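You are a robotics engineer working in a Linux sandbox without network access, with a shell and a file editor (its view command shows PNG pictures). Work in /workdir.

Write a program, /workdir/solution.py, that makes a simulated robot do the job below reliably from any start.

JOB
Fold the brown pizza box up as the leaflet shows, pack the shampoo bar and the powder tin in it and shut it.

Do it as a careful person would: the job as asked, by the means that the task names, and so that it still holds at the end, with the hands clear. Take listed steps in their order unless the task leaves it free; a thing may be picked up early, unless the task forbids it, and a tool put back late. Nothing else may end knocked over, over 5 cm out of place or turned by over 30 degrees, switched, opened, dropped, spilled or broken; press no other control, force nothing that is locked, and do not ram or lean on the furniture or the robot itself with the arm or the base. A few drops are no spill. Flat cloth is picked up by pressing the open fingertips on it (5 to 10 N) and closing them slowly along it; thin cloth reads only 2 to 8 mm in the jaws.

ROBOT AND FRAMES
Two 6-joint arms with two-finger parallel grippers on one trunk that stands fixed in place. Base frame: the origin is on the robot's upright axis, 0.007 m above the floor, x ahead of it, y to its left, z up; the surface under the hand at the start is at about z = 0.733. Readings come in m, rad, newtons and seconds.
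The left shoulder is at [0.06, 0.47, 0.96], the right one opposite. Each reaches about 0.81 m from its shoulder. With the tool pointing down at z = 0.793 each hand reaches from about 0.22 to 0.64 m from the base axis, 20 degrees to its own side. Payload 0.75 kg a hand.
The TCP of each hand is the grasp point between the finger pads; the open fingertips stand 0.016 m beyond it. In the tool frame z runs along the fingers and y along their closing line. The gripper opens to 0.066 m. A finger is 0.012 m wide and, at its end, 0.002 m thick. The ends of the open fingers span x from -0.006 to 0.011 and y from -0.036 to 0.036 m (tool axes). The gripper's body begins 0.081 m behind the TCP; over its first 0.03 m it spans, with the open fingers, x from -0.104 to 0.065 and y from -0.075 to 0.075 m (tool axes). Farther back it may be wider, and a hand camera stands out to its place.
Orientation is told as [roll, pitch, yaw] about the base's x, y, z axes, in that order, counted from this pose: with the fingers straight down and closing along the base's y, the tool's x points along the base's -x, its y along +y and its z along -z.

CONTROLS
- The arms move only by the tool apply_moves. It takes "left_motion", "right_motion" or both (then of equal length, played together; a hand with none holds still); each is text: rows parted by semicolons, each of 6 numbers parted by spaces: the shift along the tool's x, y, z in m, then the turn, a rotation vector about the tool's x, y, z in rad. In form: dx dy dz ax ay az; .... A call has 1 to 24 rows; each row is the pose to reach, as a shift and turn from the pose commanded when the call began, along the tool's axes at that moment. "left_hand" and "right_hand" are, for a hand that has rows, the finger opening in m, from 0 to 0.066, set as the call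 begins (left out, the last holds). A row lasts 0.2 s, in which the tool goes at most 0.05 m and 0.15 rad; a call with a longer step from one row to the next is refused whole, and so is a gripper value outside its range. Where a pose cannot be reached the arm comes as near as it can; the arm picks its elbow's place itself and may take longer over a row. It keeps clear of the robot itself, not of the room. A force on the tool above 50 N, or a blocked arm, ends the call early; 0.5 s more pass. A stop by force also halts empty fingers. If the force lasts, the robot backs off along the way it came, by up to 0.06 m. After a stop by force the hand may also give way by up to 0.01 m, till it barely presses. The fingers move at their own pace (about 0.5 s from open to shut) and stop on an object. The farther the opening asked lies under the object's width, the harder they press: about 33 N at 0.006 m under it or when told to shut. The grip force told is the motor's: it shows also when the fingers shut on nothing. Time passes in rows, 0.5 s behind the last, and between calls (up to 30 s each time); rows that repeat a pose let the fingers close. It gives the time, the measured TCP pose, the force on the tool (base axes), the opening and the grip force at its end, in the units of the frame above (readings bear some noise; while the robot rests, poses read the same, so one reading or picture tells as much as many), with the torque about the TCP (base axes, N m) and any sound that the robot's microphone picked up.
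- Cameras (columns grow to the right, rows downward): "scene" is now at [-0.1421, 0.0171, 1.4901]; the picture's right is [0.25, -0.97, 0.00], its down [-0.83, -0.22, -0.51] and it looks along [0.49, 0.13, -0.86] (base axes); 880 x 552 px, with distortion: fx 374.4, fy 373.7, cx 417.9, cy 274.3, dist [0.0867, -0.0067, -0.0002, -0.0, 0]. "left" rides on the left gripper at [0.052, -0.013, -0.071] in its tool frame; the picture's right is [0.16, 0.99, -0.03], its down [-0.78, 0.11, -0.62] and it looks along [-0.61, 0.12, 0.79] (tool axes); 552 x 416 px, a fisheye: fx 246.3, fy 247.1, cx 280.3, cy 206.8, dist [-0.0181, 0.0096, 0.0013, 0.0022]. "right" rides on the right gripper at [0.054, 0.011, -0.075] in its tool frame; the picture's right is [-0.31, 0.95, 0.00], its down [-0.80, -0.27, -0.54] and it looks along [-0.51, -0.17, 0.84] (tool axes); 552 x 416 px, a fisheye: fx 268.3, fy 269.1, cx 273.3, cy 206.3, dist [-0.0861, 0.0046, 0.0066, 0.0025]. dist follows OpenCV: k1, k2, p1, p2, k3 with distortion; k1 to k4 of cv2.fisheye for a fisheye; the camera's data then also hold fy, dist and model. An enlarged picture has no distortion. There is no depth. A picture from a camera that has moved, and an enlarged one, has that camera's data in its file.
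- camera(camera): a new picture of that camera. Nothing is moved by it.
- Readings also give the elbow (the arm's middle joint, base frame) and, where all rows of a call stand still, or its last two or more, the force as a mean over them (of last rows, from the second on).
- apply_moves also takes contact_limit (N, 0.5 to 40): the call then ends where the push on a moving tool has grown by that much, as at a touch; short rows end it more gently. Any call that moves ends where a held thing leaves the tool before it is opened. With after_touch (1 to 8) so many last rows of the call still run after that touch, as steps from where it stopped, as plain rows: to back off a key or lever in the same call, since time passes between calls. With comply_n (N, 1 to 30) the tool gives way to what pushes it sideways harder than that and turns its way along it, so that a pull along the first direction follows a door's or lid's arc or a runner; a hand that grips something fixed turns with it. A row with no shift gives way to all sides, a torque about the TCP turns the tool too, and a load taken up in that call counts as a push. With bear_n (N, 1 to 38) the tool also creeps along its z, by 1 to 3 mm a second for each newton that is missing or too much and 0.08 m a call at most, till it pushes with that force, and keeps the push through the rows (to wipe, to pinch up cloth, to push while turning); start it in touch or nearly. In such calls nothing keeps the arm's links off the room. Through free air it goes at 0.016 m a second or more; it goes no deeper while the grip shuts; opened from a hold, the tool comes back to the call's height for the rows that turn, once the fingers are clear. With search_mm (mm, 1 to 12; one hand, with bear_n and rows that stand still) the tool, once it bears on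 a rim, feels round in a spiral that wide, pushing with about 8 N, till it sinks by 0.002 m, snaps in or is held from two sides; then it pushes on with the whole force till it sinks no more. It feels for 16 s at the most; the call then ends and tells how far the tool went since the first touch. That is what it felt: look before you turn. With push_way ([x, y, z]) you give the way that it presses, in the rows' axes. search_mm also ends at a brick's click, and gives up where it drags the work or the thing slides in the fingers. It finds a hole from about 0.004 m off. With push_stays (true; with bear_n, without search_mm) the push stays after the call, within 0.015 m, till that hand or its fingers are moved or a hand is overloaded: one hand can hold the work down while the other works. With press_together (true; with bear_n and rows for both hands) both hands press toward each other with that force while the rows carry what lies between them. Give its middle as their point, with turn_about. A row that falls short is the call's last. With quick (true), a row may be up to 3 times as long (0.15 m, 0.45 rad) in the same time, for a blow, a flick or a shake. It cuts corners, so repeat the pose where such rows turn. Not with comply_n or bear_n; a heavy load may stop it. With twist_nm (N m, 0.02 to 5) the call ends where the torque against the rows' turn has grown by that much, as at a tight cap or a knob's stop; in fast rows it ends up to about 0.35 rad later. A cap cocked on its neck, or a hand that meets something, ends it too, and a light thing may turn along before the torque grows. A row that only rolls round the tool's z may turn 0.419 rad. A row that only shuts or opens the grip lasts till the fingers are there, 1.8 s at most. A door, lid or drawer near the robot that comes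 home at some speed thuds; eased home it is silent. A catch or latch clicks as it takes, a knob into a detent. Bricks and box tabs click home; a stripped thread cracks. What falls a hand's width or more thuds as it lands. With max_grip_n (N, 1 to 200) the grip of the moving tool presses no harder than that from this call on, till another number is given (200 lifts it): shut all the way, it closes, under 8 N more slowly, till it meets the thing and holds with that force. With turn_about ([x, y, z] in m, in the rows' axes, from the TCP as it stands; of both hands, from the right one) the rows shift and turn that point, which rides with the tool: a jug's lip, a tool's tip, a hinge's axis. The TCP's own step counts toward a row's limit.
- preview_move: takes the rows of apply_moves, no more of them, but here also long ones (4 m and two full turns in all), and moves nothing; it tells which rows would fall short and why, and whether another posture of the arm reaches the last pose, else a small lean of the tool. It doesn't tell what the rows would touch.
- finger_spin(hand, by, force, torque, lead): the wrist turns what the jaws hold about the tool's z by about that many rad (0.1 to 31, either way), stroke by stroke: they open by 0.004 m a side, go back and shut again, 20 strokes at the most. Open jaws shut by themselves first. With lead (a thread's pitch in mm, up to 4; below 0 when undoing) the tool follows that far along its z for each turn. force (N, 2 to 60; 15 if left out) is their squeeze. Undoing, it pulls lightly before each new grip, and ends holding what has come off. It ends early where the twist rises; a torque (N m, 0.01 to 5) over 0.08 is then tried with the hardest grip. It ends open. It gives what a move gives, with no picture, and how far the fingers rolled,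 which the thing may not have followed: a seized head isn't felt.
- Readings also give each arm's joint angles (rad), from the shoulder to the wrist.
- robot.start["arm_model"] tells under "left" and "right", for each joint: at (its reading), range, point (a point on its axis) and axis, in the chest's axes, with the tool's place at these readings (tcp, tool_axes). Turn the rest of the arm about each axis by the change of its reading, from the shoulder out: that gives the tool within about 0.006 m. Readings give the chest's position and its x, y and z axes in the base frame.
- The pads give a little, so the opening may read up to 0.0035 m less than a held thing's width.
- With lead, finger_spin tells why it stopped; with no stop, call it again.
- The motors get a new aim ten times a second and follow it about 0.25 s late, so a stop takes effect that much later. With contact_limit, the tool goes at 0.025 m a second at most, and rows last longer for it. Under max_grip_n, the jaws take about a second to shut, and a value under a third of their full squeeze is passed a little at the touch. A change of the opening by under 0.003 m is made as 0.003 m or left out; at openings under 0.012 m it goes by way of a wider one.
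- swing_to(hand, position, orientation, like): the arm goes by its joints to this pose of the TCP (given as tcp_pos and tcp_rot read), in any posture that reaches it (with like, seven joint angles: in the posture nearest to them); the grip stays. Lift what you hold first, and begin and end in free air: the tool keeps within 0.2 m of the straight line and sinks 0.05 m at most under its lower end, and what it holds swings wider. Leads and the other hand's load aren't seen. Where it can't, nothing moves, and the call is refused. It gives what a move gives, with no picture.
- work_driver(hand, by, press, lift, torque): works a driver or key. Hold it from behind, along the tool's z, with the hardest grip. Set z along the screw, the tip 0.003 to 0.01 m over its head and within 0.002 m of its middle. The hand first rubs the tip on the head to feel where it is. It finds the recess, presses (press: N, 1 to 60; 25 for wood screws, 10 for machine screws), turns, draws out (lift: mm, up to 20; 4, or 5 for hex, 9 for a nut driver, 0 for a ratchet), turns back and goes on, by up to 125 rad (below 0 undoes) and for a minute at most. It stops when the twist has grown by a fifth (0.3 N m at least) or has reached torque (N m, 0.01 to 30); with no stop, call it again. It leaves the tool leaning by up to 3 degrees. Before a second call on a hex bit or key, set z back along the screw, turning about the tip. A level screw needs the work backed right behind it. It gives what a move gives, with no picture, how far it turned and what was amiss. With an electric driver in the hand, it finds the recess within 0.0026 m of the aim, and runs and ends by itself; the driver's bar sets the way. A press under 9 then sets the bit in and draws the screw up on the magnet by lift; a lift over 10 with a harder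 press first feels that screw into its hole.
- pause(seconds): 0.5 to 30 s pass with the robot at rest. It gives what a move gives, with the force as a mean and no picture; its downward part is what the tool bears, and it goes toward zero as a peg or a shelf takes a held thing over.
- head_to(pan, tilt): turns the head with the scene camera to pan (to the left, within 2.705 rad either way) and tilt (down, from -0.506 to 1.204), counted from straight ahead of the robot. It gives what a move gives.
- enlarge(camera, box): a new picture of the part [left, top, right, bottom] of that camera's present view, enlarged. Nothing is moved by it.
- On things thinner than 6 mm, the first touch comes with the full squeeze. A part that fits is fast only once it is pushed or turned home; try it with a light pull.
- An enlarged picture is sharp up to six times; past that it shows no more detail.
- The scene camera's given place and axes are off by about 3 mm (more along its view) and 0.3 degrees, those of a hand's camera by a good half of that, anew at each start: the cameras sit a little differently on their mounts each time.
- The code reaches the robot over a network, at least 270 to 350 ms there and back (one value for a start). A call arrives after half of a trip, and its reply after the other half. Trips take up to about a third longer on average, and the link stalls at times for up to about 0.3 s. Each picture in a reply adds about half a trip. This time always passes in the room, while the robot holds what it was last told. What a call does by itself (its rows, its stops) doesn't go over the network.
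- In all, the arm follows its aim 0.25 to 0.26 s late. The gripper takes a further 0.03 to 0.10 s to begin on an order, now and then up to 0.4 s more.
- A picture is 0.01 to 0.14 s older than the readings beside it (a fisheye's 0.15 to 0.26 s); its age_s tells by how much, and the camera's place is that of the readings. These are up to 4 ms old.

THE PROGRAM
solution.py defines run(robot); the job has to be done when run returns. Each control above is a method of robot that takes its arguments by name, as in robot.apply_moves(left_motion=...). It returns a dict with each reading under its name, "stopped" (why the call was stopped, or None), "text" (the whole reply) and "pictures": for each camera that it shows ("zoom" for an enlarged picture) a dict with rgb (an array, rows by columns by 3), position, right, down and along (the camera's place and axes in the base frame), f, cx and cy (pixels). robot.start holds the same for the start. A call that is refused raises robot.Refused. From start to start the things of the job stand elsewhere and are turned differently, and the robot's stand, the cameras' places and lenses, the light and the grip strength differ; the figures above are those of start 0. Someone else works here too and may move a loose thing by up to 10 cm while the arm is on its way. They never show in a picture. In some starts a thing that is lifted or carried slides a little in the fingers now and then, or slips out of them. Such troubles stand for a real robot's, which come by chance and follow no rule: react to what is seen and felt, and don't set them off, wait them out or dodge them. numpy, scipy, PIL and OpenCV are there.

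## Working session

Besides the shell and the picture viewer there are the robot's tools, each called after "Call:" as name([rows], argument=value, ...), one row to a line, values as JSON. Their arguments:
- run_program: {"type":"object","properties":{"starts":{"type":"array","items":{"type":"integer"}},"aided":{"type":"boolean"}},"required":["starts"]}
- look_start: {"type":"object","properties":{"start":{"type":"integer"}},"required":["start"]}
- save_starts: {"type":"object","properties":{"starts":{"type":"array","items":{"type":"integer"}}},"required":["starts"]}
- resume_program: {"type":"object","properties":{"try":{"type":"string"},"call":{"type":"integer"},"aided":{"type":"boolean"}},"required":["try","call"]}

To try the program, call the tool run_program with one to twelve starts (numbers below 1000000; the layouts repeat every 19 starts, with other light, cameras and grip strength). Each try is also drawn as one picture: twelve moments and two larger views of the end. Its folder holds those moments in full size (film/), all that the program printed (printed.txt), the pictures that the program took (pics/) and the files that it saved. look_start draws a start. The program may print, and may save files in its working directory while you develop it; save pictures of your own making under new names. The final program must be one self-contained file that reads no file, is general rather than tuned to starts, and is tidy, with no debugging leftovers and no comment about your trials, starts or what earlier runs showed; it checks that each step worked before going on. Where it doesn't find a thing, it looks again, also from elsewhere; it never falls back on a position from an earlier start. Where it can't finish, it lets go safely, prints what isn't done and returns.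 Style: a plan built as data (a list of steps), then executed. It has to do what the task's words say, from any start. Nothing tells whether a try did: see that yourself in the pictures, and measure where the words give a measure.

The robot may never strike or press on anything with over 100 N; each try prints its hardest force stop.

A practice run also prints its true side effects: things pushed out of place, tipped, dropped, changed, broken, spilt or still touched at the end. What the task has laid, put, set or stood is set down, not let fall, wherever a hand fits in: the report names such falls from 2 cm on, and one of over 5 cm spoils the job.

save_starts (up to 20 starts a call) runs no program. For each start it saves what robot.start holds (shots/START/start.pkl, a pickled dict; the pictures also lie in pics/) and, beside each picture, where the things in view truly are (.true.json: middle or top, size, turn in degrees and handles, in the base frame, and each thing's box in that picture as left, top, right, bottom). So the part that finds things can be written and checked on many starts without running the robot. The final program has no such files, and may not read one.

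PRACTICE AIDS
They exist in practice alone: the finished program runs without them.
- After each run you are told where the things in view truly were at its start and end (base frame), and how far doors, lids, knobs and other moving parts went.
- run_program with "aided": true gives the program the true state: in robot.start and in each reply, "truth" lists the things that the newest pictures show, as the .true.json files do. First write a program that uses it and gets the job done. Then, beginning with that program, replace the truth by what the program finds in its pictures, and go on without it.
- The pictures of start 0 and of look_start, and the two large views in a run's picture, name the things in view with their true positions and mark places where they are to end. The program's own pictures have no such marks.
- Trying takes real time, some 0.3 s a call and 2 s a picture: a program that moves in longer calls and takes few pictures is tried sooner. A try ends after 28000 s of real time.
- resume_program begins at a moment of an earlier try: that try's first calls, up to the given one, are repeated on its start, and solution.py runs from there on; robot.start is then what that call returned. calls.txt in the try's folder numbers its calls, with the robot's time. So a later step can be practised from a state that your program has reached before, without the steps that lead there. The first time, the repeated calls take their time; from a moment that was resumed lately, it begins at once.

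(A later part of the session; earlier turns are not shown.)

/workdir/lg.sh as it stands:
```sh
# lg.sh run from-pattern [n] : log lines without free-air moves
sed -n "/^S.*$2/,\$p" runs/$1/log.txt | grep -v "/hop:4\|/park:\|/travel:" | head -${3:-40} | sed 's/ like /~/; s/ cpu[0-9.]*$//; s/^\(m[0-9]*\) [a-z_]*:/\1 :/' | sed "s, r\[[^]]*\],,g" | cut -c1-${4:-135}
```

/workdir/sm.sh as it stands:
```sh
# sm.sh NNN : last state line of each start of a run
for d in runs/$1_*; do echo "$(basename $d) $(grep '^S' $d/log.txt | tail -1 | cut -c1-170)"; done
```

```bash
cd /workdir && cat src/60_fold.py
```

```text
# ------------------------------------------------------------------------------ room to work in
# A stand is where on the bench the box is best worked on. It tells where along the box's y the
# work lies, the best x, y and heading for that point, how much of a departure from each matters
# alike, and how much free bench the work needs toward the far side, the front and the back.

Stand = namedtuple('Stand', 'focus best tolerance reach')
FLAT_STAND = Stand(0, (390, -160, 0), (30, 70, 20), (140, 185, 70))
SIDE_STAND = Stand(-92, (398, -277, 3), (10, 45, 9), (126, 195, 85))
EAR_STAND = Stand(0, (362, -185, 3), (12, 30, 6), (122, 197, 50))
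ROLLING_STAND = Stand(0, (372, -175, 3), (10, 25, 7), (135, 110, 50))
WING_STAND = Stand(0, (378, -45, 4), (7, 45, 3), (124, 104, 85))
PACKING_STAND = Stand(0, (368, -45, 3), (10, 38, 6), (153, 104, 155))
NOTCH, NOTCH_MOUTH, BLANK_MIDDLE = np.array([(97, -134, 0), (116, -144, 0), (0, -60, 0)])


def clutter(job):
    """Points on the outlines of all else that is on the bench, and of the bench itself.

    Those that the box has come to hide are kept from the last look.
    """
    middle, reach = np.array([440, -180, job.level(0)]), np.array([201, 480])
    view = job.close_up_around(middle, reach)
    return np.vstack([outlines(job.box, view, middle, reach, 0, 3),
                      job.clutter[veiled(job.box, view, job.clutter, middle[2])]])


def misfit(job, stand, place):
    """How far a pose is from a stand, and how deep it takes box and hands into the clutter."""
    far, front, back = stand.reach
    room = half_planes(np.array([(-95, front), (far - 35, front), (far, front - 60),
                                 (far, -340), (80, -340), (-95, -back)]))
    depths = (room[2] - carry(inverse(place), job.clutter)[:, :2] @ room[:2]).min(axis=1)
    spot = np.r_[carry(place, stand.focus * Y)[:2], heading(place[:, 0])]
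    return (depths.max(initial=0) / 5) ** 2 + np.sum(((spot - stand.best) / stand.tolerance) ** 2)


def stand_place(job, stand):
    """The pose nearest to a stand at which the box and the hands keep clear of the clutter."""
    steps = np.mgrid[-1.5:2.1:0.5, -5:1.1:0.25, -2.5:2.6:0.5].reshape(3, -1).T
    return min((pose((x, y, job.level(0)), turn(angle * Z)) @ pose(-stand.focus * Y)
                for x, y, angle in stand.best + stand.tolerance * steps),
               key=lambda place: misfit(job, stand, place))


def pin(job, arm, point, axes, force, opening=WIDE_OPEN):
    """Holds the box down by setting both fingertips on one of its points."""
    place = job.box.at(point, axes)
    if arm.push.any() and np.linalg.norm(difference(arm.aim, place)[:3]) < 6:
        arm.move(rows=3)
        return
    unpin(job, arm)
    arm.hop(shifted(place, 25 * Z), job.level(OVER_WALLS), opening)
    place = job.look().at(point, axes)
    arm.move(shifted(place, 25 * Z), shifted(place, 8 * Z), place, stride=8)
    arm.move(push=-force * Z, rows=4)
    if point[2] == CARD:
        arm.gauge()
        arm.move()


def unpin(job, arm):
    if arm.push.any():
        arm.move(push=NO_PUSH, rows=3)
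        arm.move(shifted(arm.aim, 6 * Z), job.lifted(arm.aim), stride=15, rows=2)


def clear_view(job):
    for arm in job.arms:
        unpin(job, arm)
        if arm.aim[2, 3] < job.level(230):
            arm.travel(job.lifted(arm.aim, 230))
        arm.park()


def choose_goal(job, stand):
    clear_view(job)
    job.look()
    job.clutter = clutter(job)
    job.stand, job.goal = stand, stand_place(job, stand)


def strain(job, place):
    """Above zero if a blank's far side is too far off or too crowded to be pried up."""
    from_hand = np.abs(carry(inverse(place), job.clutter)[:, :2] - (105, -35))
    crowding = np.sort(np.r_[np.full(10, -np.inf), ((50, 95) - from_hand).min(axis=1)])[-10]
    return max(job.right.stretch(place @ pose((100, 0, 60), upright(0, 0, 90))) - 565, crowding)


def towed(place, shift, steps=6):
    """Where a blank ends that is drawn along by its notch: it swings round as it trails."""
    for _ in range(steps):
        notch, middle = carry(place, [NOTCH, BLANK_MIDDLE])
        swing = np.cross(notch - middle, shift / steps) / (np.sum((notch - middle) ** 2) + 135 ** 2)
        place = shifted(swung(notch, np.degrees(swing)) @ place, shift / steps)
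    return place


def tow_blank(job):
    """Hooks the fingers between the far wing and ear and draws the far side within reach."""
    arm = job.right

    def cost(shift):
        place = towed(job.box.place, shift)
        overreach = arm.stretch(pose(carry(place, NOTCH), leaning(azimuth, 8))) - 570
        return misfit(job, FLAT_STAND, place) + max(0, strain(job, place) / 4 + 5, overreach) ** 2

    for slack in (0, 4, 8, 12):
        choose_goal(job, FLAT_STAND)
        if strain(job, job.box.place) < slack:
            return
        azimuth = heading(arm.shoulder - carry(job.box.place, NOTCH))
        axes = arm.roomiest([leaning(azimuth, lean) for lean in (8, 16, 24, 32)],
                            carry(job.box.place, [NOTCH_MOUTH]))
        arm.hop(pose(carry(job.box.place, NOTCH_MOUTH + 25 * Z), axes), job.level(OVER_WALLS), 0)
        mouth, notch = (pose(point, axes) for point in carry(job.look().place, [NOTCH_MOUTH, NOTCH]))
        shift = min((job.box.way(turn(angle * Z) @ X) * length
                     for angle in range(150, 271, 10) for length in range(20, 161, 14)), key=cost)
        arm.move(shifted(mouth, 25 * Z), shifted(mouth, 6 * Z), mouth, stride=8)
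        arm.move(notch, push=2 * unit(notch[:3, 3] - mouth[:3, 3]) - 2.5 * Z, rows=5)
        arm.move(push=2.5 * (unit(shift) - Z), rows=2)
        arm.move(pose(notch[:3, 3] + shift, leaning(azimuth, 8)), stride=8)
        job.box = job.box.moved(towed(job.box.place, shift))
        unpin(job, arm)


def take_wall(job, grasp, flare=(0, 0, 0)):
    """The right hand grips a wall from above, whose top may lean out by twice the flare."""
    arm, wide = job.right, shifted(grasp, flare)
    arm.hop(job.lifted(job.box.place @ wide, 68), job.box.outline()[:, 2].max() + 30, 50)
    place = job.look().place
    arm.move(job.lifted(place @ wide, 68), place @ wide, stride=15)
    arm.grip_card(place @ grasp, rows=5)


def leave_wall(job):
    job.right.move(grip=44, push=NO_PUSH, rows=3)
    job.right.move(job.lifted(job.right.aim))


def at_goal(job, slack=1):
    miss = difference(job.goal, job.look().place)
    return np.linalg.norm(miss[:2]) < 9 * slack and abs(miss[5]) < 3.5 * slack


def take_side(job, side, tilt=0, spin=90):
    """The right hand grips a raised side; returns its pose in the box's axes."""
    grasp = pose((SIDES[side] * HALF_WIDTH, -35 - tilt, 13), upright(0, tilt, spin))
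    take_wall(job, grasp, 7 * SIDES[side] * X)
    return grasp


def bring_to_goal(job, grasp):
    job.right.move(job.goal @ grasp, stride=10, swivel=2)
    job.box = job.box.moved(job.goal)


def slide_box(job, stand):
    """Slides the box to a stand by a raised side, unless it stands well enough already."""
    if job.stand == stand and at_goal(job, slack=1.7):
        return
    choose_goal(job, stand)
    for _ in range(4):
        if at_goal(job) or misfit(job, stand, job.box.place) < 1.3:
            return
        distant = job.box.place[0, 3] > 425 and job.box.angles['near side'] > 60
        bring_to_goal(job, take_side(job, 'near' if distant else 'far'))
        leave_wall(job)
    raise Trouble('the box does not stay where it is put')


# ------------------------------------------------------------------------------ sides and ears
# A pry suits a side that rests below some angle. It tells where along the crease the jaws bite,
# how far beyond it the inner fingertip is set down and comes to rest, and the forces at work.

Pry = namedtuple('Pry', 'below along landing out touch force bite narrowest')
PRIES = (Pry(14, -92, -4, 3, 8, 22, 20, 34), Pry(30, 0, -7, -6, 12, 12, 10, 30),
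         Pry(180, 0, -7, -6, 10, 10, 16, 0))


def astride(box, panel, out, height, lean, opening):
    """The pose of jaws across the crease of a side, from the place of their inner fingertip.

    That tip is `out` beyond the crease and the hand leans outward by `lean`. Where it would come
    into line with the forearm, it also leans along the crease.
    """
    point, axis = CREASES[panel]
    outward, tilt = np.cross(Z, axis), turn(-lean * axis)
    bearing = heading(HALF_WIDTH * X - carry(inverse(box.place), SHOULDERS['right']))
    skew = np.clip(0.66 * (27 - bearing), 0, 22) * panel.startswith('far')
    inner = outward * (point @ outward + out) + (height + 5.5 * sin(skew)) * Z
    return box.at(inner + tilt @ outward * opening / 2, tilt @ upright(0, skew, 90))


def as_felt(box, arm):
    """The box, shifted by as much as the hand that pins it has come to rest beside its aim."""
    return box.moved(shifted(box.place, arm.miss * (1, 1, 0)))


def pry(job, panel, lean):
    """Bends a lying side a little further up; tells whether the jaws have shut on its faces.

    One fingertip pins the card at the crease while the other bites the free edge and rocks
    upward. A flat side needs a hard bite, so the first tip then sits in the slit beside an ear.
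    """
    arm, angle = job.right, job.box.angles[panel]
    _, along, landing, out, touch, force, bite, narrowest = next(
        stage for stage in PRIES if angle < stage.below)
    box, span = job.box.moved(job.box.at(along * Y)), WALL * cos(min(angle, 70)) - out - 1
    wide = span + 8 + out - landing
    arm.move(*(astride(box, panel, landing, height + WALL * sin(angle), lean, wide)
               for height in (24, 12)), grip=wide, stride=15, rows=2)
    arm.move(astride(box, panel, landing, 12, lean, wide), stride=15)
    arm.move(astride(box, panel, landing, CARD, lean, wide), stride=3)
    arm.move(push=-touch * Z, rows=3)
    arm.gauge()
    if narrowest:
        arm.move(astride(box, panel, out, CARD, lean, span), grip=narrowest, squeeze=4 + bite / 5,
                 rows=7)
        box, span = as_felt(box, arm), arm.opening
        arm.move(astride(box, panel, out, CARD, lean, span), push=-force * Z, rows=2)
    arm.move(astride(box, panel, out, CARD, lean, span if narrowest else span / 2),
             grip=narrowest, squeeze=bite, rows=3 if narrowest else 6)
    if arm.opening > 12:
        span, leans = arm.opening, np.linspace(lean, -42, 24)
        arm.move(*(astride(box, panel, out, CARD, lean, span) for lean in leans),
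                 push=-min(force, 14) * Z)
        lean = leans[-1] + 9
        arm.move(astride(box, panel, out, CARD, lean, arm.opening), push=-8 * Z, rows=3)
    if 0.6 < arm.opening < 12:
        return True
    span = arm.opening + 4
    arm.move(astride(box, panel, out, CARD, lean, span), grip=span, push=NO_PUSH, rows=2)
    arm.move(shifted(arm.aim, 8 * Z), rows=2)
    arm.move(astride(box, panel, -6, 55, 0, wide), grip=wide, rows=6)
    return False


def raise_side(job, side):
    """Pries a side off the table until it can be gripped, and bends it past upright."""
    arm, panel = job.right, f'{side} side'
    arm.hop(astride(job.look(), panel, -6, 60, 0, 60), job.level(OVER_WALLS), WIDE_OPEN)
    for lean in 3 * (2, 2.5, 1.5):
        flat = job.look({panel: (0, 110)}).angles[panel] < 4
        if pry(job, panel, lean if flat else 0):
            break
    else:
        raise Trouble('it does not come off the table')
    arm.move(astride(job.box, panel, -4, 4, 0, CARD), push=-5 * Z, rows=3)
    job.expect({panel: 90})
    box = job.look({panel: (0, 120)})
    arm.grip_card(astride(box, panel, -1.5, 4, 0, CARD), rows=4)
    arm.move(astride(box, panel, -3, 4, -41, CARD), swivel=3)
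    arm.move(astride(box, panel, -1.5, 5, 5, CARD), push=NO_PUSH, swivel=4.5)
    arm.move(astride(box, panel, -15, 8, 0, 44), grip=44, rows=3)
    arm.move(job.lifted(arm.aim))
    job.expect({panel: 68})


def bend_over(arm, box, panel, angles, most_lean):
    """With its jaws astride a half-raised panel, the hand bends it through the given angles.

    One fingertip pins the card to the table beside the crease while the other does the bending.
    """
    width, inside, force = np.ptp(PANELS[panel].outline[:, 0]), 38, 16

    def bend(angle):
        lean = np.interp(angle, (76, 88, 109), (3, 16, most_lean))
        out, up, _ = turn((angle - lean) * Z) @ (width, -1.5, 0) + turn(-lean * Z) @ (inside, -1.5, 0)
        opening = max(out - 0.087 * up,
                      (inside * sin(angle) + 1.5 * cos(angle) + 1.5) / sin(angle - lean))
        arm.move(astride(box, panel, -inside, CARD, -lean, opening), grip=opening - 2.5,
                 push=-force * Z, rows=3)

    arm.move(*(astride(box, panel, -inside, height, -3, WIDE_OPEN) for height in (9, CARD)), rows=3)
    arm.move(push=-force * Z, rows=3)
    box = as_felt(box, arm)
    for angle in angles:
        force = np.clip(force + 28 - np.linalg.norm(arm.told('contact_force')), 6, 20)
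        bend(angle)
    force = min(force, 12)
    for angle in np.linspace(angles[-1] - 9, 78, 5):
        bend(angle)
    arm.move(astride(box, panel, -inside, 8, 0, 60), grip=60, push=NO_PUSH, rows=2)


def crease_side(job, side):
    """Bends a side so far over the base that it springs back to upright."""
    arm, panel = job.right, f'{side} side'
    arm.hop(astride(job.box, panel, -33, 70, 0, WIDE_OPEN), job.level(OVER_WALLS), WIDE_OPEN)
    box = job.look()
    arm.move(*(astride(box, panel, -33, height, 0, WIDE_OPEN) for height in (70, 14)), stride=15)
    bend_over(arm, box, panel, np.linspace(78, 138 + 3 * SIDES[side], 7), 47)
    arm.move(astride(box, panel, -28, OVER_WALLS, 0, 60))
    job.expect({panel: 80})


def hold_blank(job, across):
    """The left hand holds the blank down by its front edge, to one side of the middle."""
    point = np.array([28 if across > 0 else -40, 166, CARD])
    azimuths = heading(job.box.way(Y)) + np.array([0, -8, 8, -16, 16])
    axes = job.left.roomiest([leaning(azimuth, 38) for azimuth in azimuths],
                             carry(job.box.place, [point - 30 * Z, point + 25 * Z]))
    pin(job, job.left, point, job.box.place[:3, :3].T @ axes, 16, 56)


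def fold_ear(job, side, end, tilt):
    """Grips an ear from above and turns it so far in that it springs back to a right angle.

    The hand is tilted along the ear by as much as keeps it clear of the other hand.
    """
    arm, panel, across, along = job.right, f'{side} {end} ear', SIDES[side], ENDS[end]

    def grasp(angle, height=28):
        outward = np.array([-across * sin(angle), along * cos(angle), 0])
        return job.box.at((across * HALF_WIDTH, along * EAR_CREASE, height) + 42 * outward,
                          turn(heading(-across * outward) * Z) @ upright(tilt, 0, 0))

    start = job.box.angles[panel]
    arm.travel(with_axes(job.box.at((0, -30, OVER_WALLS)), arm.aim))
    hold_blank(job, -across)
    arm.travel(with_axes(arm.aim, grasp(start)))
    arm.hop(grasp(start, 64), job.level(64), 44)
    job.look()
    top = job.overbend(panel, 155)
< truncated lines 325-328 >
...pace(top, 92, 11)), swivel=7.5)
    arm.move(grip=30, rows=3)
    arm.move(grasp(100, 64))
    job.expect({panel: 85})


# ------------------------------------------------------------------------ front and back walls

TABS = 2
CLEAR_OF_FRONT = (-22, -90)


def on_inner_wall(wall, roll, reach):
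    """A point on the outside of the inner wall, near its near end and `reach` from its crease."""
    frame = Box(np.eye(4)).folded({'front wall': wall, 'roll': roll}).frames()['inner wall']
    return carry(frame, (-50, ROLL_CREASE + reach, -CARD / 2))


def raise_front(job):
    """The right hand tips the blank by its near side; the left gets under the front wall.

    As the wall comes up, the box is slid toward the left hand into the room that this frees.
    """
    left, right, opening = job.left, job.right, 34
    goal = stand_place(job, ROLLING_STAND)
    axes = left.roomiest([leaning(azimuth, 42, 90) for azimuth in (90, 82, 75, 100, 110)],
                         np.linspace(carry(job.box.place, (-50, 180, 10)),
                                     carry(goal, (-50, 50, 80)), 8))

    def scoop(point, place=None):
        place = job.box.place if place is None else place
        return pose(carry(place, point) - axes[:, 1] * opening / 2, axes)

    unpin(job, left)
    take_side(job, 'near', *CLEAR_OF_FRONT)
    left.hop(scoop((-50, 200, 40)), job.level(OVER_WALLS), opening)
    start = job.look().place
    held = right.aim
    right.move(shifted(held, 14 * Z), rows=3)
    left.move(scoop((-50, 194, 40)), scoop((-50, 192, 8)))
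    left.move(scoop((-50, 188, 1.5)), rows=3)
    left.move(scoop((-50, 164, 1.5)), stride=5)
    job.link.play(Stroke(left, [scoop(on_inner_wall(15, 8, 32))]), Stroke(right, [held], -4 * Z),
                  stride=6)
    left.move(*(scoop(on_inner_wall(*stage)) for stage in ((28, 10, 30), (45, 10, 26))), stride=8)
    places = [start @ nudge(difference(start, goal) * share) for share in (0.4, 0.75, 1, 1)]
    job.link.play(Stroke(left, [scoop(on_inner_wall(wall, 10, 26), place)
                                for wall, place in zip((58, 70, 82, 90), places)]),
                  Stroke(right, [place @ inverse(start) @ held for place in places]),
                  stride=7, swivel=1.7)
    job.box = job.box.moved(goal).folded({'front wall': 45})
    left.move(scoop((-50, 105, 95)), scoop((-50, 135, 120)), stride=12)
    leave_wall(job)


def turn_over(job):
    """The left hand turns the inner wall over the ears and holds it down there.

    The right hand holds each side upright in turn, so that its ear slips in under the fold.
    """
    left, wall, roll = job.left, job.box.angles['front wall'], job.box.angles['roll']

    def finger(wall, roll, reach=33, short=0):
        overhang = (46 - reach) * max(0, cos(wall + 2 * roll))
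        return job.box.at(on_inner_wall(wall, roll, reach) + (-5, overhang + short, 0),
                          leaning(np.interp(wall, (55, 90), (92, 130)), 35))

    def press(depth):
        left.move(finger(90, 45, 28), push=-3 * Z, stride=5)
        left.move(shifted(left.aim, -depth * Z), push=-4 * Z, rows=4)

    start, end = (wall, roll, 33 - roll / 2), (90, max(roll, 12), 33 - roll / 2)
    left.hop(job.lifted(finger(*start, 25), 115), job.level(130), 0)
    left.move(finger(*start, 25), stride=15)
    left.move(*(finger(*stage, 3) for stage in np.linspace(start, end, 10)), stride=10)
    left.move(finger(90, max(roll, 28), 34), push=job.box.way((0, -2, -1)), stride=5)
    press(4)
    job.bends['roll'] = 45
    job.expect({'front wall': 90, 'roll': 40, 'far front ear': 104, 'near front ear': 90,
                'near side': 84, 'far side': 82})
    leave_wall(job)
    take_side(job, 'far', *CLEAR_OF_FRONT)
    job.right.move(push=-4 * Z, rows=2)
    left.move(finger(90, 38, 28), push=NO_PUSH, rows=4)
    press(10)


def catch_fold(job):
    """The left hand takes the turned-over wall astride and holds it upright."""
    left, wall, roll = job.left, job.box.angles['front wall'], job.box.angles['roll']

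    def saddle(wall, offset):
        return job.box.at(on_inner_wall(wall, roll, 0) + offset, leaning(102, 42, 90))

    left.hop(saddle(wall, (-5, 30, 45)), job.level(130), 44)
    left.move(*(saddle(angle, (-5, -5, -2)) for angle in np.linspace(wall, 88, 6)), stride=10)
    left.move(saddle(92, (-5, -9, -12)), grip=34, push=-8 * Z, rows=5)


def roll_front(job):
    """Gets the left hand to hold the front wall upright with its inner wall over the ears."""
    job.stand, job.goal = ROLLING_STAND, stand_place(job, ROLLING_STAND)
    bring_to_goal(job, take_side(job, 'near', *CLEAR_OF_FRONT))
    job.right.move(push=-4 * Z, rows=2)
    job.expect({'near side': 90, 'roll': KEPT_BEND * job.bends.get('roll', 3)})
    rolled = job.look({'front wall': (15, 92)}).angles['roll'] > 42
    (catch_fold if rolled else turn_over)(job)
    job.expect({'front wall': 88, 'roll': 54, 'far front ear': 90, 'near front ear': 90,
                'near side': 90, 'far side': 89})
    leave_wall(job)


def lock_front(job):
    """The right hand squeezes the rolled wall together; the left presses its tabs home.

    The jaws shut on a slant, which lifts the tabs over the floor instead of wedging them on it.
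    """
    left, right = job.left, job.right

    def clamp(y, height, lean=0):
        return job.box.at((45, y, height), upright(14, lean, 0))

    def on_top(y, height):
        return job.box.at((-52, y, height), leaning(138, 40))

    right.hop(clamp(10, OVER_WALLS, -10), job.level(OVER_WALLS), 54)
    job.look()
    right.move(clamp(71, 80, 12))
    right.move(clamp(71, 42, 12), stride=7)
    right.move(clamp(62, 33, 8), grip=33, rows=4)
    right.move(clamp(63, 26), rows=3)
    left.move(shifted(left.aim, 30 * Z), on_top(58, 72), push=NO_PUSH, stride=10)
    left.move(on_top(58, 47), stride=6)
    for slant, first, meanwhile, last in ((6, 18, 10, 26), (8, 25, 20, 31), (10, 30, 4, 34)):
        left.move(push=-first * Z, rows=3)
        right.move(clamp(66, 11, -slant), grip=27, push=-2 * Z, rows=4)
        right.move(clamp(69, 11, -slant), grip=20, rows=3)
        left.move(push=-meanwhile * Z, rows=2)
        right.move(clamp(73, 13, 2), grip=0, push=NO_PUSH, rows=8)
        job.bends['roll'] = 90
        if 5 < right.opening < 12:
            right.move(clamp(73, 12), grip=0, squeeze=8, push=-7 * Z, rows=3)
            left.move(push=-last * Z, rows=8)
        if job.link.clicks >= TABS:
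            break
    leave_wall(job)
    left.move(push=-28 * Z, rows=12)
    unpin(job, left)
    clear_view(job)


def front_locked(job):
    """A check that both tabs have clicked and that the front wall stays upright by itself."""
    shut, sprung = ({'front wall': angle, 'roll': angle} for angle in (90, KEPT_BEND * 90))
    if job.link.clicks < TABS:
        return False
    job.expect(shut)
    seen, view = job.look({'front wall': (15, 92), 'roll': (50, 90)}), job.box_view()
    holds = seen.angles['front wall'] > 73 or support(seen.folded(shut), view) > support(seen, view)
    job.expect(shut if holds else sprung)
    job.link.clicks *= holds
    return holds


def raise_back_wall(job):
    """Holding the front wall, tips the box up onto its back wall and down again."""
    arm, grasp = job.right, pose((0, 73, 18), upright(0, 0, 0))
    take_wall(job, grasp)
    bring_to_goal(job, grasp)
    tipped = [job.box.place @ swung((0, -HALF_LENGTH, CARD / 2), angle * X) @ grasp
              for angle in np.linspace(0, 93, 24)]
    arm.move(*tipped, push=-4 * Z)
    arm.move(*tipped[::-1], push=NO_PUSH)
    job.expect({'back wall': 33, 'lid': 3})
    leave_wall(job)
    clear_view(job)


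# -------------------------------------------------------------------------------------- the lid

def brace(job):
    """The left hand holds the box down by the top of its front wall."""
    if not job.left.push.any():
        pin(job, job.left, (0, 66, 51), upright(0, 50, -90), 18)


def behind_lid(job, target, opening):
    """Brings the right hand round the raised lid to a pose behind it."""
    arm, box = job.right, job.box
    if carry(inverse(box.place), arm.aim[:3, 3])[1] > -140 or arm.aim[2, 3] > job.level(250):
        arm.travel(job.lifted(arm.aim, 250), box.at((-40, -320, 250), upright(0, -40, 0)))
    edge = carry(inverse(box.place) @ box.frames()['lid'], (0, FLAP_CREASE - 45, 0))[1] - 35
    ends = [shifted(place, box.way(Y) * min(0, edge - carry(inverse(box.place), place[:3, 3])[1]))
            for place in (arm.aim, target)]
    arm.travel(*ends, target, grip=opening)
    arm.settle()


def fold_lid_panel(job, panel, point, slant, lifts, top):
    """Grips a wing or the flap by its faces and bends it over, with the lid at the given lifts."""
    arm, back = job.right, np.array([sin(slant), -cos(slant), 0])

    def grasp(lift, angle, short=0):
        frame = job.box.folded({'back wall': lift, panel: angle}).frames()[panel]
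        return frame @ pose(np.r_[point, 0] + short * back, pointing(-back, Z))

    def sweep(start, end, count):
        arm.move(*(grasp(*stage) for stage in np.linspace(start, end, count)), swivel=7.5)

    brace(job)
    rest, start = job.box.angles['back wall'], job.box.angles[panel]
    low = max(rest, 38)
    behind_lid(job, with_axes(grasp(rest, start, 55), grasp(low, start)), 50)
    rest = job.look().angles['back wall']
    arm.move(*(with_axes(grasp(rest, start, short), grasp(low, start)) for short in (55, 0)),
             stride=15)
    arm.grip_card(grasp(low, start), squeeze=15, rows=7)
    sweep((low, start), (lifts[0] or low, start), 10)
    sweep((lifts[0] or low, start), (lifts[1], top), 22)
    sweep((lifts[1], top), (rest + 3, top / 2), 14)
    arm.move(grip=34, rows=3)
    arm.move(grasp(rest + 3, top / 2, 60 if panel == 'flap' else 110))
    job.expect({panel: top / 2})


def crease_wing(job, side):
    """Presses the lid to the table and bends a wing so far that it springs back to upright."""
    arm, panel, radius = job.right, f'{side} wing', 130

    def under_hand(lift):
        return job.box.moved(job.box.at(-(HALF_LENGTH + radius * cos(lift)) * Y))

    def over_lid(lift, height=12):
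        return astride(under_hand(lift), panel, -31, radius * sin(lift) + height, 0, WIDE_OPEN)

    brace(job)
    arm.hop(over_lid(job.box.angles['back wall'], 70), job.box.outline()[:, 2].max() + 45, WIDE_OPEN)
    lifts = np.linspace(job.look().angles['back wall'], 0, 5)
    top = job.overbend(panel, 167 + 2 * SIDES[side])
    arm.move(over_lid(lifts[0], 70), *map(over_lid, lifts), stride=15)
    bend_over(arm, under_hand(0), panel, np.linspace(58, top, 11), 30)
    arm.move(over_lid(0, OVER_WALLS))
    job.expect({panel: 90, 'back wall': 2, 'lid': 0})


def lid_frames(box, swing, flap=0):
    """The panels' frames with the lid swung by an angle from lying flat: 180 is shut."""
    wall = min(swing, 90)
    return box.folded({'back wall': wall, 'lid': swing - wall, 'flap': flap}).frames()


def crease_lid(job):
    """Pushes the lid over from behind, after which it stands about upright."""
    arm = job.right

    def push(swing, short=0):
        off = CARD / 2 + np.interp(swing, (60, 100, 180), (5, 3, 1)) + short
        point = carry(lid_frames(job.box, swing)['lid'], (0, LID_CREASE - 95, -off))
        return pose(point, job.box.way(upright(0, -np.interp(swing, (50, 180), (80, 10)), 90)))

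    brace(job)
    start = job.box.angles['back wall'] + job.box.angles['lid']
    behind_lid(job, push(start, 14), 60)
    job.look()
    arm.move(*map(push, np.linspace(start - 2, 152, 24)))
    arm.move(*map(push, np.linspace(152, 70, 17)))
    job.expect({'back wall': 48, 'lid': 28})


def at_front(job, y, height):
    return job.box.at((0, y, height), upright(0, 55, -90))


def lid_swing(box):
    return box.angles['back wall'] + box.angles['lid']


def flap_inside(box):
    return lid_swing(box) > 167 and box.angles['flap'] > 64


def tuck_flap(job):
    """The right hand brings back wall and lid over while the left tucks the flap in."""
    left, right = job.left, job.right

    def straddle(swing, short=0):
        behind = job.box.at((0, -80, 35))[:3, 3]
        line = carry(lid_frames(job.box, swing)['lid'],
                     np.linspace((0, LID_CREASE - 20, -2.5), (0, LID_CREASE - 70, -2.5), 200))
        on_lid = line[np.abs(np.linalg.norm(line - behind, axis=1) - 60).argmin()]
        axes = pointing(np.cross(on_lid - behind, job.box.way(X)), on_lid - behind)
        return pose((behind + on_lid) / 2 - short * job.box.way(Y), axes)

    def on_flap(swing, flap):
        point = carry(lid_frames(job.box, swing, flap)['flap'], (0, FLAP_CREASE - 20, -3.5))
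        return with_axes(pose(point), at_front(job, 0, 0))

    if flap_inside(job.box):
        return
    brace(job)
    right.travel(straddle(125, 80), grip=60)
    right.settle()
    job.look()
    right.move(straddle(125, 50), *map(straddle, np.linspace(125, 155, 8)), stride=8)
    left.move(push=NO_PUSH, rows=3)
    left.move(at_front(job, 80, 58))
    for bend in (118, 126, 134):
        left.move(at_front(job, 120, 65), at_front(job, 120, 125))
        job.expect({'back wall': 88, 'lid': 60})
        box = job.look({'lid': (30, 95), 'flap': (-20, 92)})
        if flap_inside(box):
            return
        if lid_swing(box) < 138:
            raise Trouble('the lid is caught on a wall')
        lag, bends = np.clip(155 - lid_swing(box), 0, 14), np.linspace(24, bend, 12)
        ajar, swings = 159 - lag / 2, np.linspace(155, 167 + lag, 10)
        left.move(shifted(on_flap(ajar, bends[0]), 10 * Z))
        left.move(*(on_flap(ajar, flap) for flap in bends), push=job.box.way((0, -2.5, -1)))
        job.link.play(Stroke(left, [on_flap(swing, bend) for swing in np.linspace(ajar, 169, 10)]),
                      Stroke(right, list(map(straddle, swings)), job.box.way((0, 3, -2))))
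        left.move(at_front(job, 90, 68), push=NO_PUSH, stride=6)
        right.move(push=-2 * Z)
        left.move(at_front(job, 125, 85))
        job.expect({'back wall': 87, 'lid': 82, 'flap': 92})
        if flap_inside(job.look({'flap': (0, 92)})):
            return
        right.move(*map(straddle, swings[::-1]), push=NO_PUSH)
    raise Trouble('the flap does not go in')


def press_lid(job):
    """Presses the lid home and gives its creases time to take the new shape."""
    left, right = job.left, job.right
    left.hop(at_front(job, 50, 92), job.level(100), WIDE_OPEN)
    left.move(at_front(job, 52, 54), stride=6)
    left.move(push=-8 * Z, rows=4)
    if right.push.any():
        right.move(right.aim @ pose(-60 * Z), push=NO_PUSH)
    job.link.call('pause', seconds=10)
    clear_view(job)
    job.expect({crease: 90 for crease in job.box.angles if crease})


def stays_shut(job):
    job.link.call('pause', seconds=10)
    box = job.look({'lid': (20, 100), 'back wall': (40, 90), 'flap': (-25, 90)})
    return box.angles['back wall'] + box.angles['lid'] > 176 and box.angles['flap'] > 45
```

```bash
cd /workdir && for s in 1 8 9 11 12 19 24 29 32 36 37; do echo -n "$s: "; awk '/^S.*crease the far wing/{f=1} /^S.*raise the back wall anew/{f=0} f&&/^L/&&/wi /{match($0,/[fn]wi [0-9-]+\/[0-9]+/); printf "%s; ", substr($0,RSTART,RLENGTH)} f&&/^m/&&/wi=1[3-9][0-9]/{match($0,/[fn]wi=1[3-9][0-9]/); v=substr($0,RSTART+4,3)+0; if(v>mx)mx=v} f&&/^L/&&/wi /{printf "(max %d) ", mx; mx=0}' runs/084_start$s/log.txt; echo; done; sh sm.sh 084
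```

```text
1: fwi 85/89; (max 161) fwi 94/98; (max 170) nwi 94/92; (max 165) 
8: fwi 84/87; (max 158) fwi 91/94; (max 165) nwi 95/94; (max 168) 
9: fwi 86/90; (max 161) nwi 94/94; (max 169) 
11: fwi 65/68; (max 0) fwi 78/82; (max 143) fwi 88/91; (max 159) nwi 93/92; (max 168) 
12: fwi 85/87; (max 159) fwi 93/95; (max 166) nwi 93/92; (max 167) 
19: fwi 82/87; (max 158) fwi 92/96; (max 167) nwi 94/94; (max 170) 
24: fwi 63/64; (max 0) fwi 82/85; (max 155) fwi 90/92; (max 158) nwi 94/93; (max 169) 
29: fwi 86/88; (max 159) nwi 92/92; (max 167) 
32: fwi 82/86; (max 157) fwi 90/94; (max 162) nwi 92/92; (max 168) 
36: fwi 88/92; (max 162) nwi 58/92; (max 168) nwi 107/95; (max 166) 
37: fwi 87/89; (max 155) nwi 92/92; (max 167) 
084_start1 S746 t1531 end | [ 356. -213.  747.] 170.0 top=91 fs=90 ns=90 ffe=90 nfe=90 fbe=89 nbe=89 fw=89 roll=90 bw=88 lid=94 fwi=97 nwi=92 flap=86 cpu 93
084_start11 S791 t1608 end | [ 356. -105.  750.] -178.0 top=95 fs=90 ns=90 ffe=90 nfe=-61 fbe=89 nbe=89 fw=89 roll=90 bw=88 lid=94 fwi=91 nwi=92 flap=85 cpu 113
084_start12 S724 t1503 end | [ 359. -101.  737.] -177.0 top=95 fs=90 ns=90 ffe=90 nfe=90 fbe=89 nbe=89 fw=90 roll=90 bw=88 lid=94 fwi=95 nwi=92 flap=85 cpu 85
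084_start15 S592 t1152 end | [ 378. -183.  733.] -176.0 top=82 fs=89 ns=89 ffe=90 nfe=90 fbe=80 nbe=80 fw=90 roll=90 nwi=1 cpu 47
084_start19 S737 t1455 end | [361. -39. 735.] -177.0 top=93 fs=90 ns=90 ffe=90 nfe=90 fbe=89 nbe=89 fw=89 roll=90 bw=88 lid=95 fwi=95 nwi=93 flap=85 cpu 82
084_start24 S779 t1538 end | [363. -35. 741.] -175.0 top=94 fs=90 ns=90 ffe=90 nfe=90 fbe=89 nbe=89 fw=89 roll=90 bw=88 lid=94 fwi=92 nwi=93 flap=85 cpu 86
084_start29 S715 t1465 end | [363. -36. 748.] -176.0 top=93 fs=90 ns=90 ffe=90 nfe=90 fbe=89 nbe=89 fw=89 roll=90 bw=88 lid=95 fwi=88 nwi=91 flap=85 cpu 77
084_start32 S728 t1476 end | [359. -44. 735.] 180.0 top=95 fs=90 ns=90 ffe=90 nfe=90 fbe=89 nbe=89 fw=89 roll=90 bw=88 lid=95 fwi=93 nwi=92 flap=85 cpu 84
084_start36 S801 t1608 end | [ 372. -110.  737.] 180.0 top=95 fs=90 ns=90 ffe=90 nfe=90 fbe=89 nbe=89 fw=90 roll=90 bw=88 lid=95 fwi=92 nwi=94 flap=84 cpu 112
084_start37 S699 t1413 end | [371.  -4. 734.] -173.0 top=95 fs=90 ns=90 ffe=90 nfe=90 fbe=89 nbe=89 fw=89 roll=90 bw=88 lid=95 fwi=88 nwi=92 flap=85 cpu 82
084_start8 S697 t1371 end | [387. -47. 743.] -177.0 top=94 fs=90 ns=90 ffe=90 nfe=90 fbe=85 nbe=85 fw=89 roll=90 bw=33 fwi=94 nwi=94 flap=59 cpu 77
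084_start9 S719 t1469 end | [372. -13. 744.] -177.0 top=94 fs=90 ns=90 ffe=90 nfe=90 fbe=89 nbe=89 fw=89 roll=90 bw=88 lid=95 fwi=89 nwi=92 flap=85 cpu 84
```

```bash
cd /workdir && cat runs/084_start1/printed.txt runs/084_start19/printed.txt runs/084_start36/printed.txt | cut -c1-200; sh lg.sh 084_start1 "crease the lid" 22 230; cat src/20_robot.py
```

```text
Trying to crease the far wing: the check did not pass.
Trying to crease the lid: right hand out of reach, approached as far as the arm can: row 2 (row 2: joint 6 at its end (1 is at the shoulder); short by 0.01 m and 0.0 rad).
The box is folded, packed and shut.
Trying to raise the near side: stopped in row 2 (right hand): the force on the tool passed its limit at 50 N (the readings are from after the stop); the commanded pose is now the measured one.
Trying to crease the far wing: the check did not pass.
The box is folded, packed and shut.
Trying to fold the near front ear in: the check did not pass.
Trying to crease the near wing: the check did not pass.
Trying to pack the tin: the tin is no longer where it was.
Trying to shut the lid: the check did not pass.
The box is folded, packed and shut.
S681 t1358 crease the lid | [ 357. -217.  747.] 170.0 top=86 fs=89 ns=89 ffe=90 nfe=90 fbe=82 nbe=82 fw=89 roll=90 bw=26 lid=7 fwi=98 nwi=92 flap=59
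L682 pic142 err[ 1.8 -0.2  0.2] ~0.78
m683 :9/brace:3 l [-0.8 66 76.3] e[-0.8 0 0.3] w65.7 F[-8 10 2]
m684 :9/brace:3 l [0.8 66.2 77.6] e[0.8 0.2 1.6] w65.7 F[-10 12 1]
L685 pic143 err[1.8 0.1 0.3] ~0.80
m686 :9/brace:3 l [1.5 64.7 51.3] e[1.5 -1.3 0.3] w65.7 F[-6 9 2]
m687 :9/brace:3 l [2.1 64.7 50.7] e[2.1 -1.3 -0.3] w65.5 F[9 -13 18]
m688 :11/behind_lid:4 r [-42.3 -319.7 244.4] e[-2.3 0.3 -5.6] w64.0 F[1 -1 2]
m689 :11/behind_lid:8 r [0.2 -257.6 56.9] e[0.2 -49.1 -3.6] w60.0 F[2 -4 -6]
m690 :11/behind_lid:8 r [2.6 -212.8 59.1] e[2.6 -4.4 -1.4] w60.0 F[2 -3 -6] SHORT row 2 (row 2: joint 6 at its end (1 is at the shoulder); short by 0.01 m and 0.0 rad)
m691 :19/ease_off:2 r [3.1 -213.1 66.9] e[0.5 -0.3 4.7] w60.0 F[2 -2 -6]
m692 :19/open_wide:1 r [2.7 -213 68.2] e[0.1 -0.2 6.1] w65.9 F[3 -2 -5]
m693 :19/draw_back:1 r [1.2 -261.8 99.2] e[-1.4 0.4 4 ] w65.9 F[-1 2 -4]
m694 :19/rise:1 r [-1 -262.2 204.9] e[-3.6 -0 4.9] w65.9 F[1 0 -4]
m695 :19/unwind:8 r [-16.6 -285.2 273.4] e[-6.3 1.7 0.9] w65.9 F[-4 -2 -3]
m696 :19/settle:4 r [-16.8 -285.2 273.9] e[-6.5 1.7 1.4] w65.9 F[-4 -1 -3]
m697 :19/ease_off:2 l [1.5 64.6 50.7] e[1.5 -1.4 -3.3] w65.7 F[-1 -1 -4]
m698 :19/open_wide:1 l [1.5 64.7 50.7] e[1.5 -1.3 -3.3] w65.7 F[-1 1 -4]
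m699 :19/draw_back:1 l [6.9 107.2 109.2] e[6.9 2.9 -1.9] w65.7 F[8 -10 -3]
m700 :19/rise:1 l [4.6 107.5 196.8] e[4.6 3.2 -3.2] w65.7 F[1 -1 -5]
m701 :19/unwind:8 l [-181.1 698 267.6] e[-2.3 -0.7 -5 ] w65.7 F[0 0 -3]
m702 :19/settle:4 l [-180 698.8 264.6] e[-1.2 0 -7.9] w65.7 F[-4 1 -3]
# --------------------------------------------------------------------------------------- robot

SHOULDERS = {'left': np.array([60, 470, 960.]), 'right': np.array([60, -470, 960.])}
UPPER_ARM, FOREARM, ELBOW_SKEW = 305.85, 300.0, 0.196
TCP_TO_TIP = pose((3, 0, 16))
WRIST_TO_TIP = np.array([3, 0, 215.7])
JOINT_LOW = np.array([-3.05, -1.81, 0.035, -3.05, -1.83, -3.05])
JOINT_HIGH = np.array([3.05, 1.22, 3.1, 3.05, 2.19, 3.05])
JOINT_LAG = np.array([5.4, 12.5, 6.5, 2, 1.3, 6]) / 1000
JOINT_SAG = np.array([0, 9, -4, 0, 6, 0]) / 1000
JOINT_STIFFNESS = np.array([43, 265, 227, 78, 37, 10.4]) * 1000
WIDE_OPEN, FULL_SQUEEZE = 66, 200
ROWS_PER_CALL, ROW_STRIDE, ROW_SWIVEL = 24, 46, 8.2
HAND_BODY = (((-36, -78, -128), (30, 78, -97)), ((35, -26, -104), (63, 26, -76)),
             ((-107, -22, -166), (-43, 22, -121)), ((-36, -40, -216), (30, 40, -128)))
FINGER_LEVELS = (0, 5, 10, 16, 22, 29, 36, 44, 53, 97)
NO_PUSH = np.zeros(3)

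Stroke = namedtuple('Stroke', 'arm path push', defaults=[None])


def hand_blocks(opening):
    """Low and high corners of blocks that fill a hand's shape, in the fingertips' axes."""
    blocks = list(HAND_BODY)
    for start, end in zip(FINGER_LEVELS, FINGER_LEVELS[1:]):
        half, thick = (np.interp(end, (0, 53, 97), sizes) for sizes in ((5.5, 24, 28), (3, 24, 27)))
        for inner in (opening / 2, -opening / 2 - thick):
            blocks.append(((-half, inner, -end), (half, inner + thick, -start)))
    return np.array(blocks, float).swapaxes(0, 1)


class Arm:
    """One arm. Its poses are those of the point between the fingertips."""

    def __init__(self, link, name):
        self.link, self.name = link, name
        self.sense = 1 if name == 'right' else -1
        self.shoulder = SHOULDERS[name]
        self.rest = pose((300, -500 * self.sense, 1020), upright(0, 0, 0))
        self.offsets, self.mount, self.drop = np.zeros(6), np.eye(4), 0
        self.lead, self.push = np.zeros(6), NO_PUSH
        self.command = self.aim = self.first_reading = self.reading
        self.wanted = self.joints_for(self.aim)

    def told(self, key):
        return np.array(self.link.reply[f'{self.name}_{key}'], float)

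    @property
    def reading(self):
        axes = Rotation.from_euler('xyz', self.told('tcp_rot')).as_matrix() @ upright(0, 0, 0)
        return pose(self.told('tcp_pos') * 1000, axes) @ TCP_TO_TIP

    @property
    def tip(self):
        """Where the fingertips truly are."""
        return shifted(self.pose_at(self.joints_for(self.reading) + self.offsets), -self.drop * Z)

    @property
    def miss(self):
        return self.tip[:3, 3] - self.aim[:3, 3]

    @property
    def opening(self):
        return float(self.told('gripper_width')) * 1000

    def chain(self, joints):
        """Each joint's axis and a point on it, and the pose of the fingertips."""
        angles = np.degrees(joints + (0, ELBOW_SKEW, -ELBOW_SKEW, 0, 0, 0))
        ways = (self.sense * Z, Y, Y, self.sense * Z, Y, self.sense * Z)
        axes, point, lines = np.eye(3), self.shoulder, []
        for angle, way, length in zip(angles, ways, (0, UPPER_ARM, FOREARM, 0, 0, 0)):
            lines.append((axes @ way, point))
            axes = axes @ turn(angle * way)
            point = point + length * axes[:, 2]
        return np.array(lines), pose(point + axes @ WRIST_TO_TIP, axes)

    def pose_at(self, joints):
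        return self.chain(joints)[1]

    def screens(self):
        """Poses and corners of blocks that cover the hand and the arm's two links."""
        lines = self.chain(self.joints_for(self.tip))[0]
        links = [(pose(start, pointing(end - start, lines[1, 0])),
                  np.array([[(-half, -half, -half)], [(half, half, FOREARM + half)]]))
                 for start, end, half in zip(lines[1:3, 1], lines[2:4, 1], (62, 40))]
        return [(self.tip, hand_blocks(self.opening) + [[[-3]], [[3]]]), *links]

    def stretch(self, place):
        """How far a pose takes the wrist from the shoulder."""
        return np.linalg.norm(carry(place, -WRIST_TO_TIP) - self.shoulder)

    def drawn_in(self, place):
        """A pose, brought toward the shoulder on its own level if it lies beyond reach."""
        wrist = carry(place, -WRIST_TO_TIP) - self.shoulder
        excess = np.hypot(*wrist[:2]) - np.sqrt((UPPER_ARM + FOREARM - 4) ** 2 - wrist[2] ** 2)
        return shifted(place, -max(excess, 0) * unit(wrist * (1, 1, 0)))

    def eased(self, place):
        """A pose, leant a little toward the shoulder if that is needed to reach it."""
        axis = unit(np.cross(self.shoulder - place[:3, 3], place[:3, 2]))
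        for lean in np.arange(0, 9, 0.5):
            leant = swung(place[:3, 3], lean * axis) @ place
            if self.stretch(leant) < UPPER_ARM + FOREARM - 3:
                return leant
        raise Trouble(f'the work is out of reach of the {self.name} hand')

    def joints_for(self, place):
        wrist = carry(place, -WRIST_TO_TIP) - self.shoulder
        straightness = (wrist @ wrist - UPPER_ARM ** 2 - FOREARM ** 2) / (2 * UPPER_ARM * FOREARM)
        bend = np.arccos(np.clip(straightness, -1, 1))
        waist = np.arctan2(wrist[1], wrist[0])
        upper = (np.arctan2(np.hypot(*wrist[:2]), wrist[2])
                 - np.arctan2(FOREARM * np.sin(bend), UPPER_ARM + FOREARM * np.cos(bend)))
        hand = (turn(np.degrees(waist) * Z) @ turn(np.degrees(upper + bend) * Y)).T @ place[:3, :3]
        return np.array([self.sense * waist, upper - ELBOW_SKEW, bend + ELBOW_SKEW,
                         self.sense * np.arctan2(hand[1, 2], hand[0, 2]),
                         np.arccos(np.clip(hand[2, 2], -1, 1)),
                         self.sense * np.arctan2(hand[2, 1], -hand[2, 0])])

    def leeway(self, place):
        """Least angle (rad) by which a pose stays off the joints' ends and a straight arm."""
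        joints = self.joints_for(place)
        return min(*(joints - JOINT_LOW), *(JOINT_HIGH - joints),
                   joints[2] - ELBOW_SKEW - 0.1, joints[4] - 0.05)

    def roomiest(self, choices, points):
        """Of some axes, the first that leave the joints room at all the points, else the best."""
        return max(choices, key=lambda axes: min(0.25, *(self.leeway(pose(point, axes))
                                                         for point in points)))

    def orders_for(self, path, push):
        """What to command so that the soft joints follow a path and end pushing as asked."""
        push = self.push if push is None else np.asarray(push, float)
        orders = []
        for place, force in zip(path, np.linspace(self.push, push, len(path) + 1)[1:]):
            joints = self.joints_for(shifted(place, self.drop * Z))
            lines = self.chain(joints)[0]
            joints += np.cross(lines[:, 0], place[:3, 3] - lines[:, 1]) @ force / JOINT_STIFFNESS
            self.lead = np.clip(self.lead + 4 * (joints - self.wanted), -JOINT_LAG, JOINT_LAG)
            self.wanted = joints
            orders.append(self.pose_at(joints - self.offsets - JOINT_SAG + self.lead))
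        self.aim, self.push = path[-1], push
        return orders

    def motion_for(self, orders):
        """The argument of apply_moves that takes this arm through some commanded poses."""
        start, *ends = (place @ inverse(TCP_TO_TIP) for place in (self.command, *orders))
        rows = [difference(start, end) * np.repeat([0.001, np.radians(1)], 3) for end in ends]
        return {f'{self.name}_motion': '; '.join(' '.join(map('{:.6f}'.format, row)) for row in rows)}

    def renew_push(self):
        """Gives its last command again: a stop of either arm takes the push from both."""
        order, self.command = self.command, self.reading
        orders, = subdivided([[self.command, order]], ROW_STRIDE, ROW_SWIVEL, 2)
        self.link.call('apply_moves', **self.motion_for(orders))
        self.command = order

    def move(self, *path, push=None, grip=None, squeeze=FULL_SQUEEZE, **pace):
        """Goes through the poses in straight lines; with none it stays and works the grip."""
        jaws = None if grip is None else {f'{self.name}_hand': min(grip, WIDE_OPEN) / 1000,
                                          'max_grip_n': squeeze}
        self.link.play(Stroke(self, path or [self.aim], push), jaws=jaws, **pace)

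    def grip_card(self, *path, **manner):
        """Shuts the jaws on the faces of a panel."""
        self.move(*path, grip=0, **manner)
        if not 0.6 < self.opening < 16:
            raise Trouble('the card is not between the fingers')

    def travel(self, *path, grip=None):
        """Goes through free air, rolling the hand the way round that its wrist allows."""
        route, path = [], list(map(self.drawn_in, path))
        for start, end in zip((self.aim, *path), path):
            rolls = self.joints_for(start)[5], self.joints_for(end)[5]
            tilt = unit(np.cross(start[:3, 2], end[:3, 2])) * np.degrees(
                np.arccos(np.clip(start[:3, 2] @ end[:3, 2], -1, 1)))
            way = end[:3, 3] - start[:3, 3]
            count = 1 + int(max(np.linalg.norm(way) / 35, np.linalg.norm(tilt) / 5,
                                abs(rolls[1] - rolls[0]) / 0.11))
            for share in np.arange(1, count) / count:
                joints = self.joints_for(pose(start[:3, 3] + share * way,
                                              turn(share * tilt) @ start[:3, :3]))
                joints[5] = np.interp(share, (0, 1), rolls)
                joints[1:3] += np.array([-0.5, 1]) * max(0, 0.35 - joints[2])
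                route.append(self.pose_at(joints))
            route.append(end)
        self.move(*route, push=NO_PUSH, grip=grip, stride=42, swivel=7.8)

    def settle(self):
        """Comes at the aim with every joint from a known side, to tell what is truly commanded."""
        aim = self.aim
        aside = self.pose_at(self.joints_for(aim) - 2.5 * JOINT_LAG * (1, 1, -1, 1, 1, 1))
        self.move(aside, aside, aim, aim, aim)
        self.command = self.pose_at(self.joints_for(self.reading) - JOINT_SAG + self.lead)

    def give_way(self, unloaded):
        """Takes up the pose in which a broken-off move has left the arm."""
        self.aim, self.push = self.tip, NO_PUSH
        if unloaded:
            self.command = self.reading

    def gauge(self):
        """Learns its error in height from a touch on something that lies exactly at the aim."""
        self.drop = np.clip(self.drop + self.miss[2], -4, 4)

    def hop(self, target, level, grip=None):
        """Rises to a height, crosses over and comes down to a pose in free air."""
        above = [shifted(place, (level - place[2, 3]) * Z)
                 for place in (self.aim, target) if place[2, 3] < level - 1]
        self.travel(*above, target, grip=grip)
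        self.settle()

    def park(self):
        if not np.allclose(self.aim, self.rest):
            self.travel(self.rest)

    def unwind(self):
        """Parks the arm, by way of its joints if its wrist has come to bend the other way."""
        joints = np.delete(self.told('joint angles'), 2)
        if np.abs(joints - self.joints_for(self.reading)).max() > 1:
            self.link.call('swing_to', hand=self.name, position=(self.rest[:3, 3] / 1000).tolist(),
                           orientation=[0, 0, 0],
                           like=np.insert(self.joints_for(self.rest), 2, 0).tolist())
            self.give_way(unloaded=True)
        self.park()


class Link:
    """The robot's controls: both arms, moved alone or together, and the cameras."""

    def __init__(self, robot):
        self.robot, self.reply = robot, robot.start
        self.left, self.right = Arm(self, 'left'), Arm(self, 'right')
        self.clicks = 0

    def call(self, control, **arguments):
        try:
            reply = getattr(self.robot, control)(**arguments)
        except self.robot.Refused as refusal:
            raise Trouble(f'{control} was refused: {refusal}') from refusal
        self.reply = {**self.reply, **reply}
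        self.clicks += str(reply.get('heard')).count('click')
        return reply

    def play(self, *strokes, jaws=None, stride=30, swivel=5.7, rows=1):
        """Plays the strokes together, with at least so many rows from one pose to the next."""
        arms = [stroke.arm for stroke in strokes]
        paths = subdivided([[stroke.arm.aim, *stroke.path] for stroke in strokes],
                           stride, swivel, rows)
        paths = [list(map(arm.eased, path)) for arm, path in zip(arms, paths)]
        orders = [stroke.arm.orders_for(path, stroke.push) for stroke, path in zip(strokes, paths)]
        while orders[0]:
            orders = subdivided([[arm.command, *rest] for arm, rest in zip(arms, orders)],
                                ROW_STRIDE, ROW_SWIVEL)
            done = self.send(arms, [rest[:ROWS_PER_CALL] for rest in orders], jaws or {})
            orders, jaws = [rest[done:] for rest in orders], None
        for arm in arms:
            if np.linalg.norm(arm.miss) > 25:
                arm.give_way(unloaded=True)
                raise Trouble(f'the {arm.name} hand did not get where it was sent')

    def send(self, arms, orders, jaws):
        """One call of apply_moves. Returns how many of its rows are done with."""
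        motions = ChainMap(*(arm.motion_for(rows) for arm, rows in zip(arms, orders)))
        reply = self.call('apply_moves', **motions, **jaws)
        stop = reply['stopped'] or ''
        ending = stop or ''.join(re.findall(r'\w+ hand out of reach.*', reply['text']))
        row = re.search(r'row (\d+)', ending)
        done = int(row[1]) if row else len(orders[0])
        for arm, rows in zip(arms, orders):
            arm.command = arm.reading if stop or ending and not arm.push.any() else rows[done - 1]
        if 'left the tool' in stop:
            for arm in {self.left, self.right} - set(arms):
                arm.renew_push()
            return max(done - 1, 1)
        if not ending or re.search(r'short by 0\.00\d* m and 0\.0(?:[0-3]\d*)? rad', ending):
            return done
        for arm in (self.left, self.right) if stop else arms:
            arm.give_way(unloaded=bool(stop))
        raise Trouble(ending)
```

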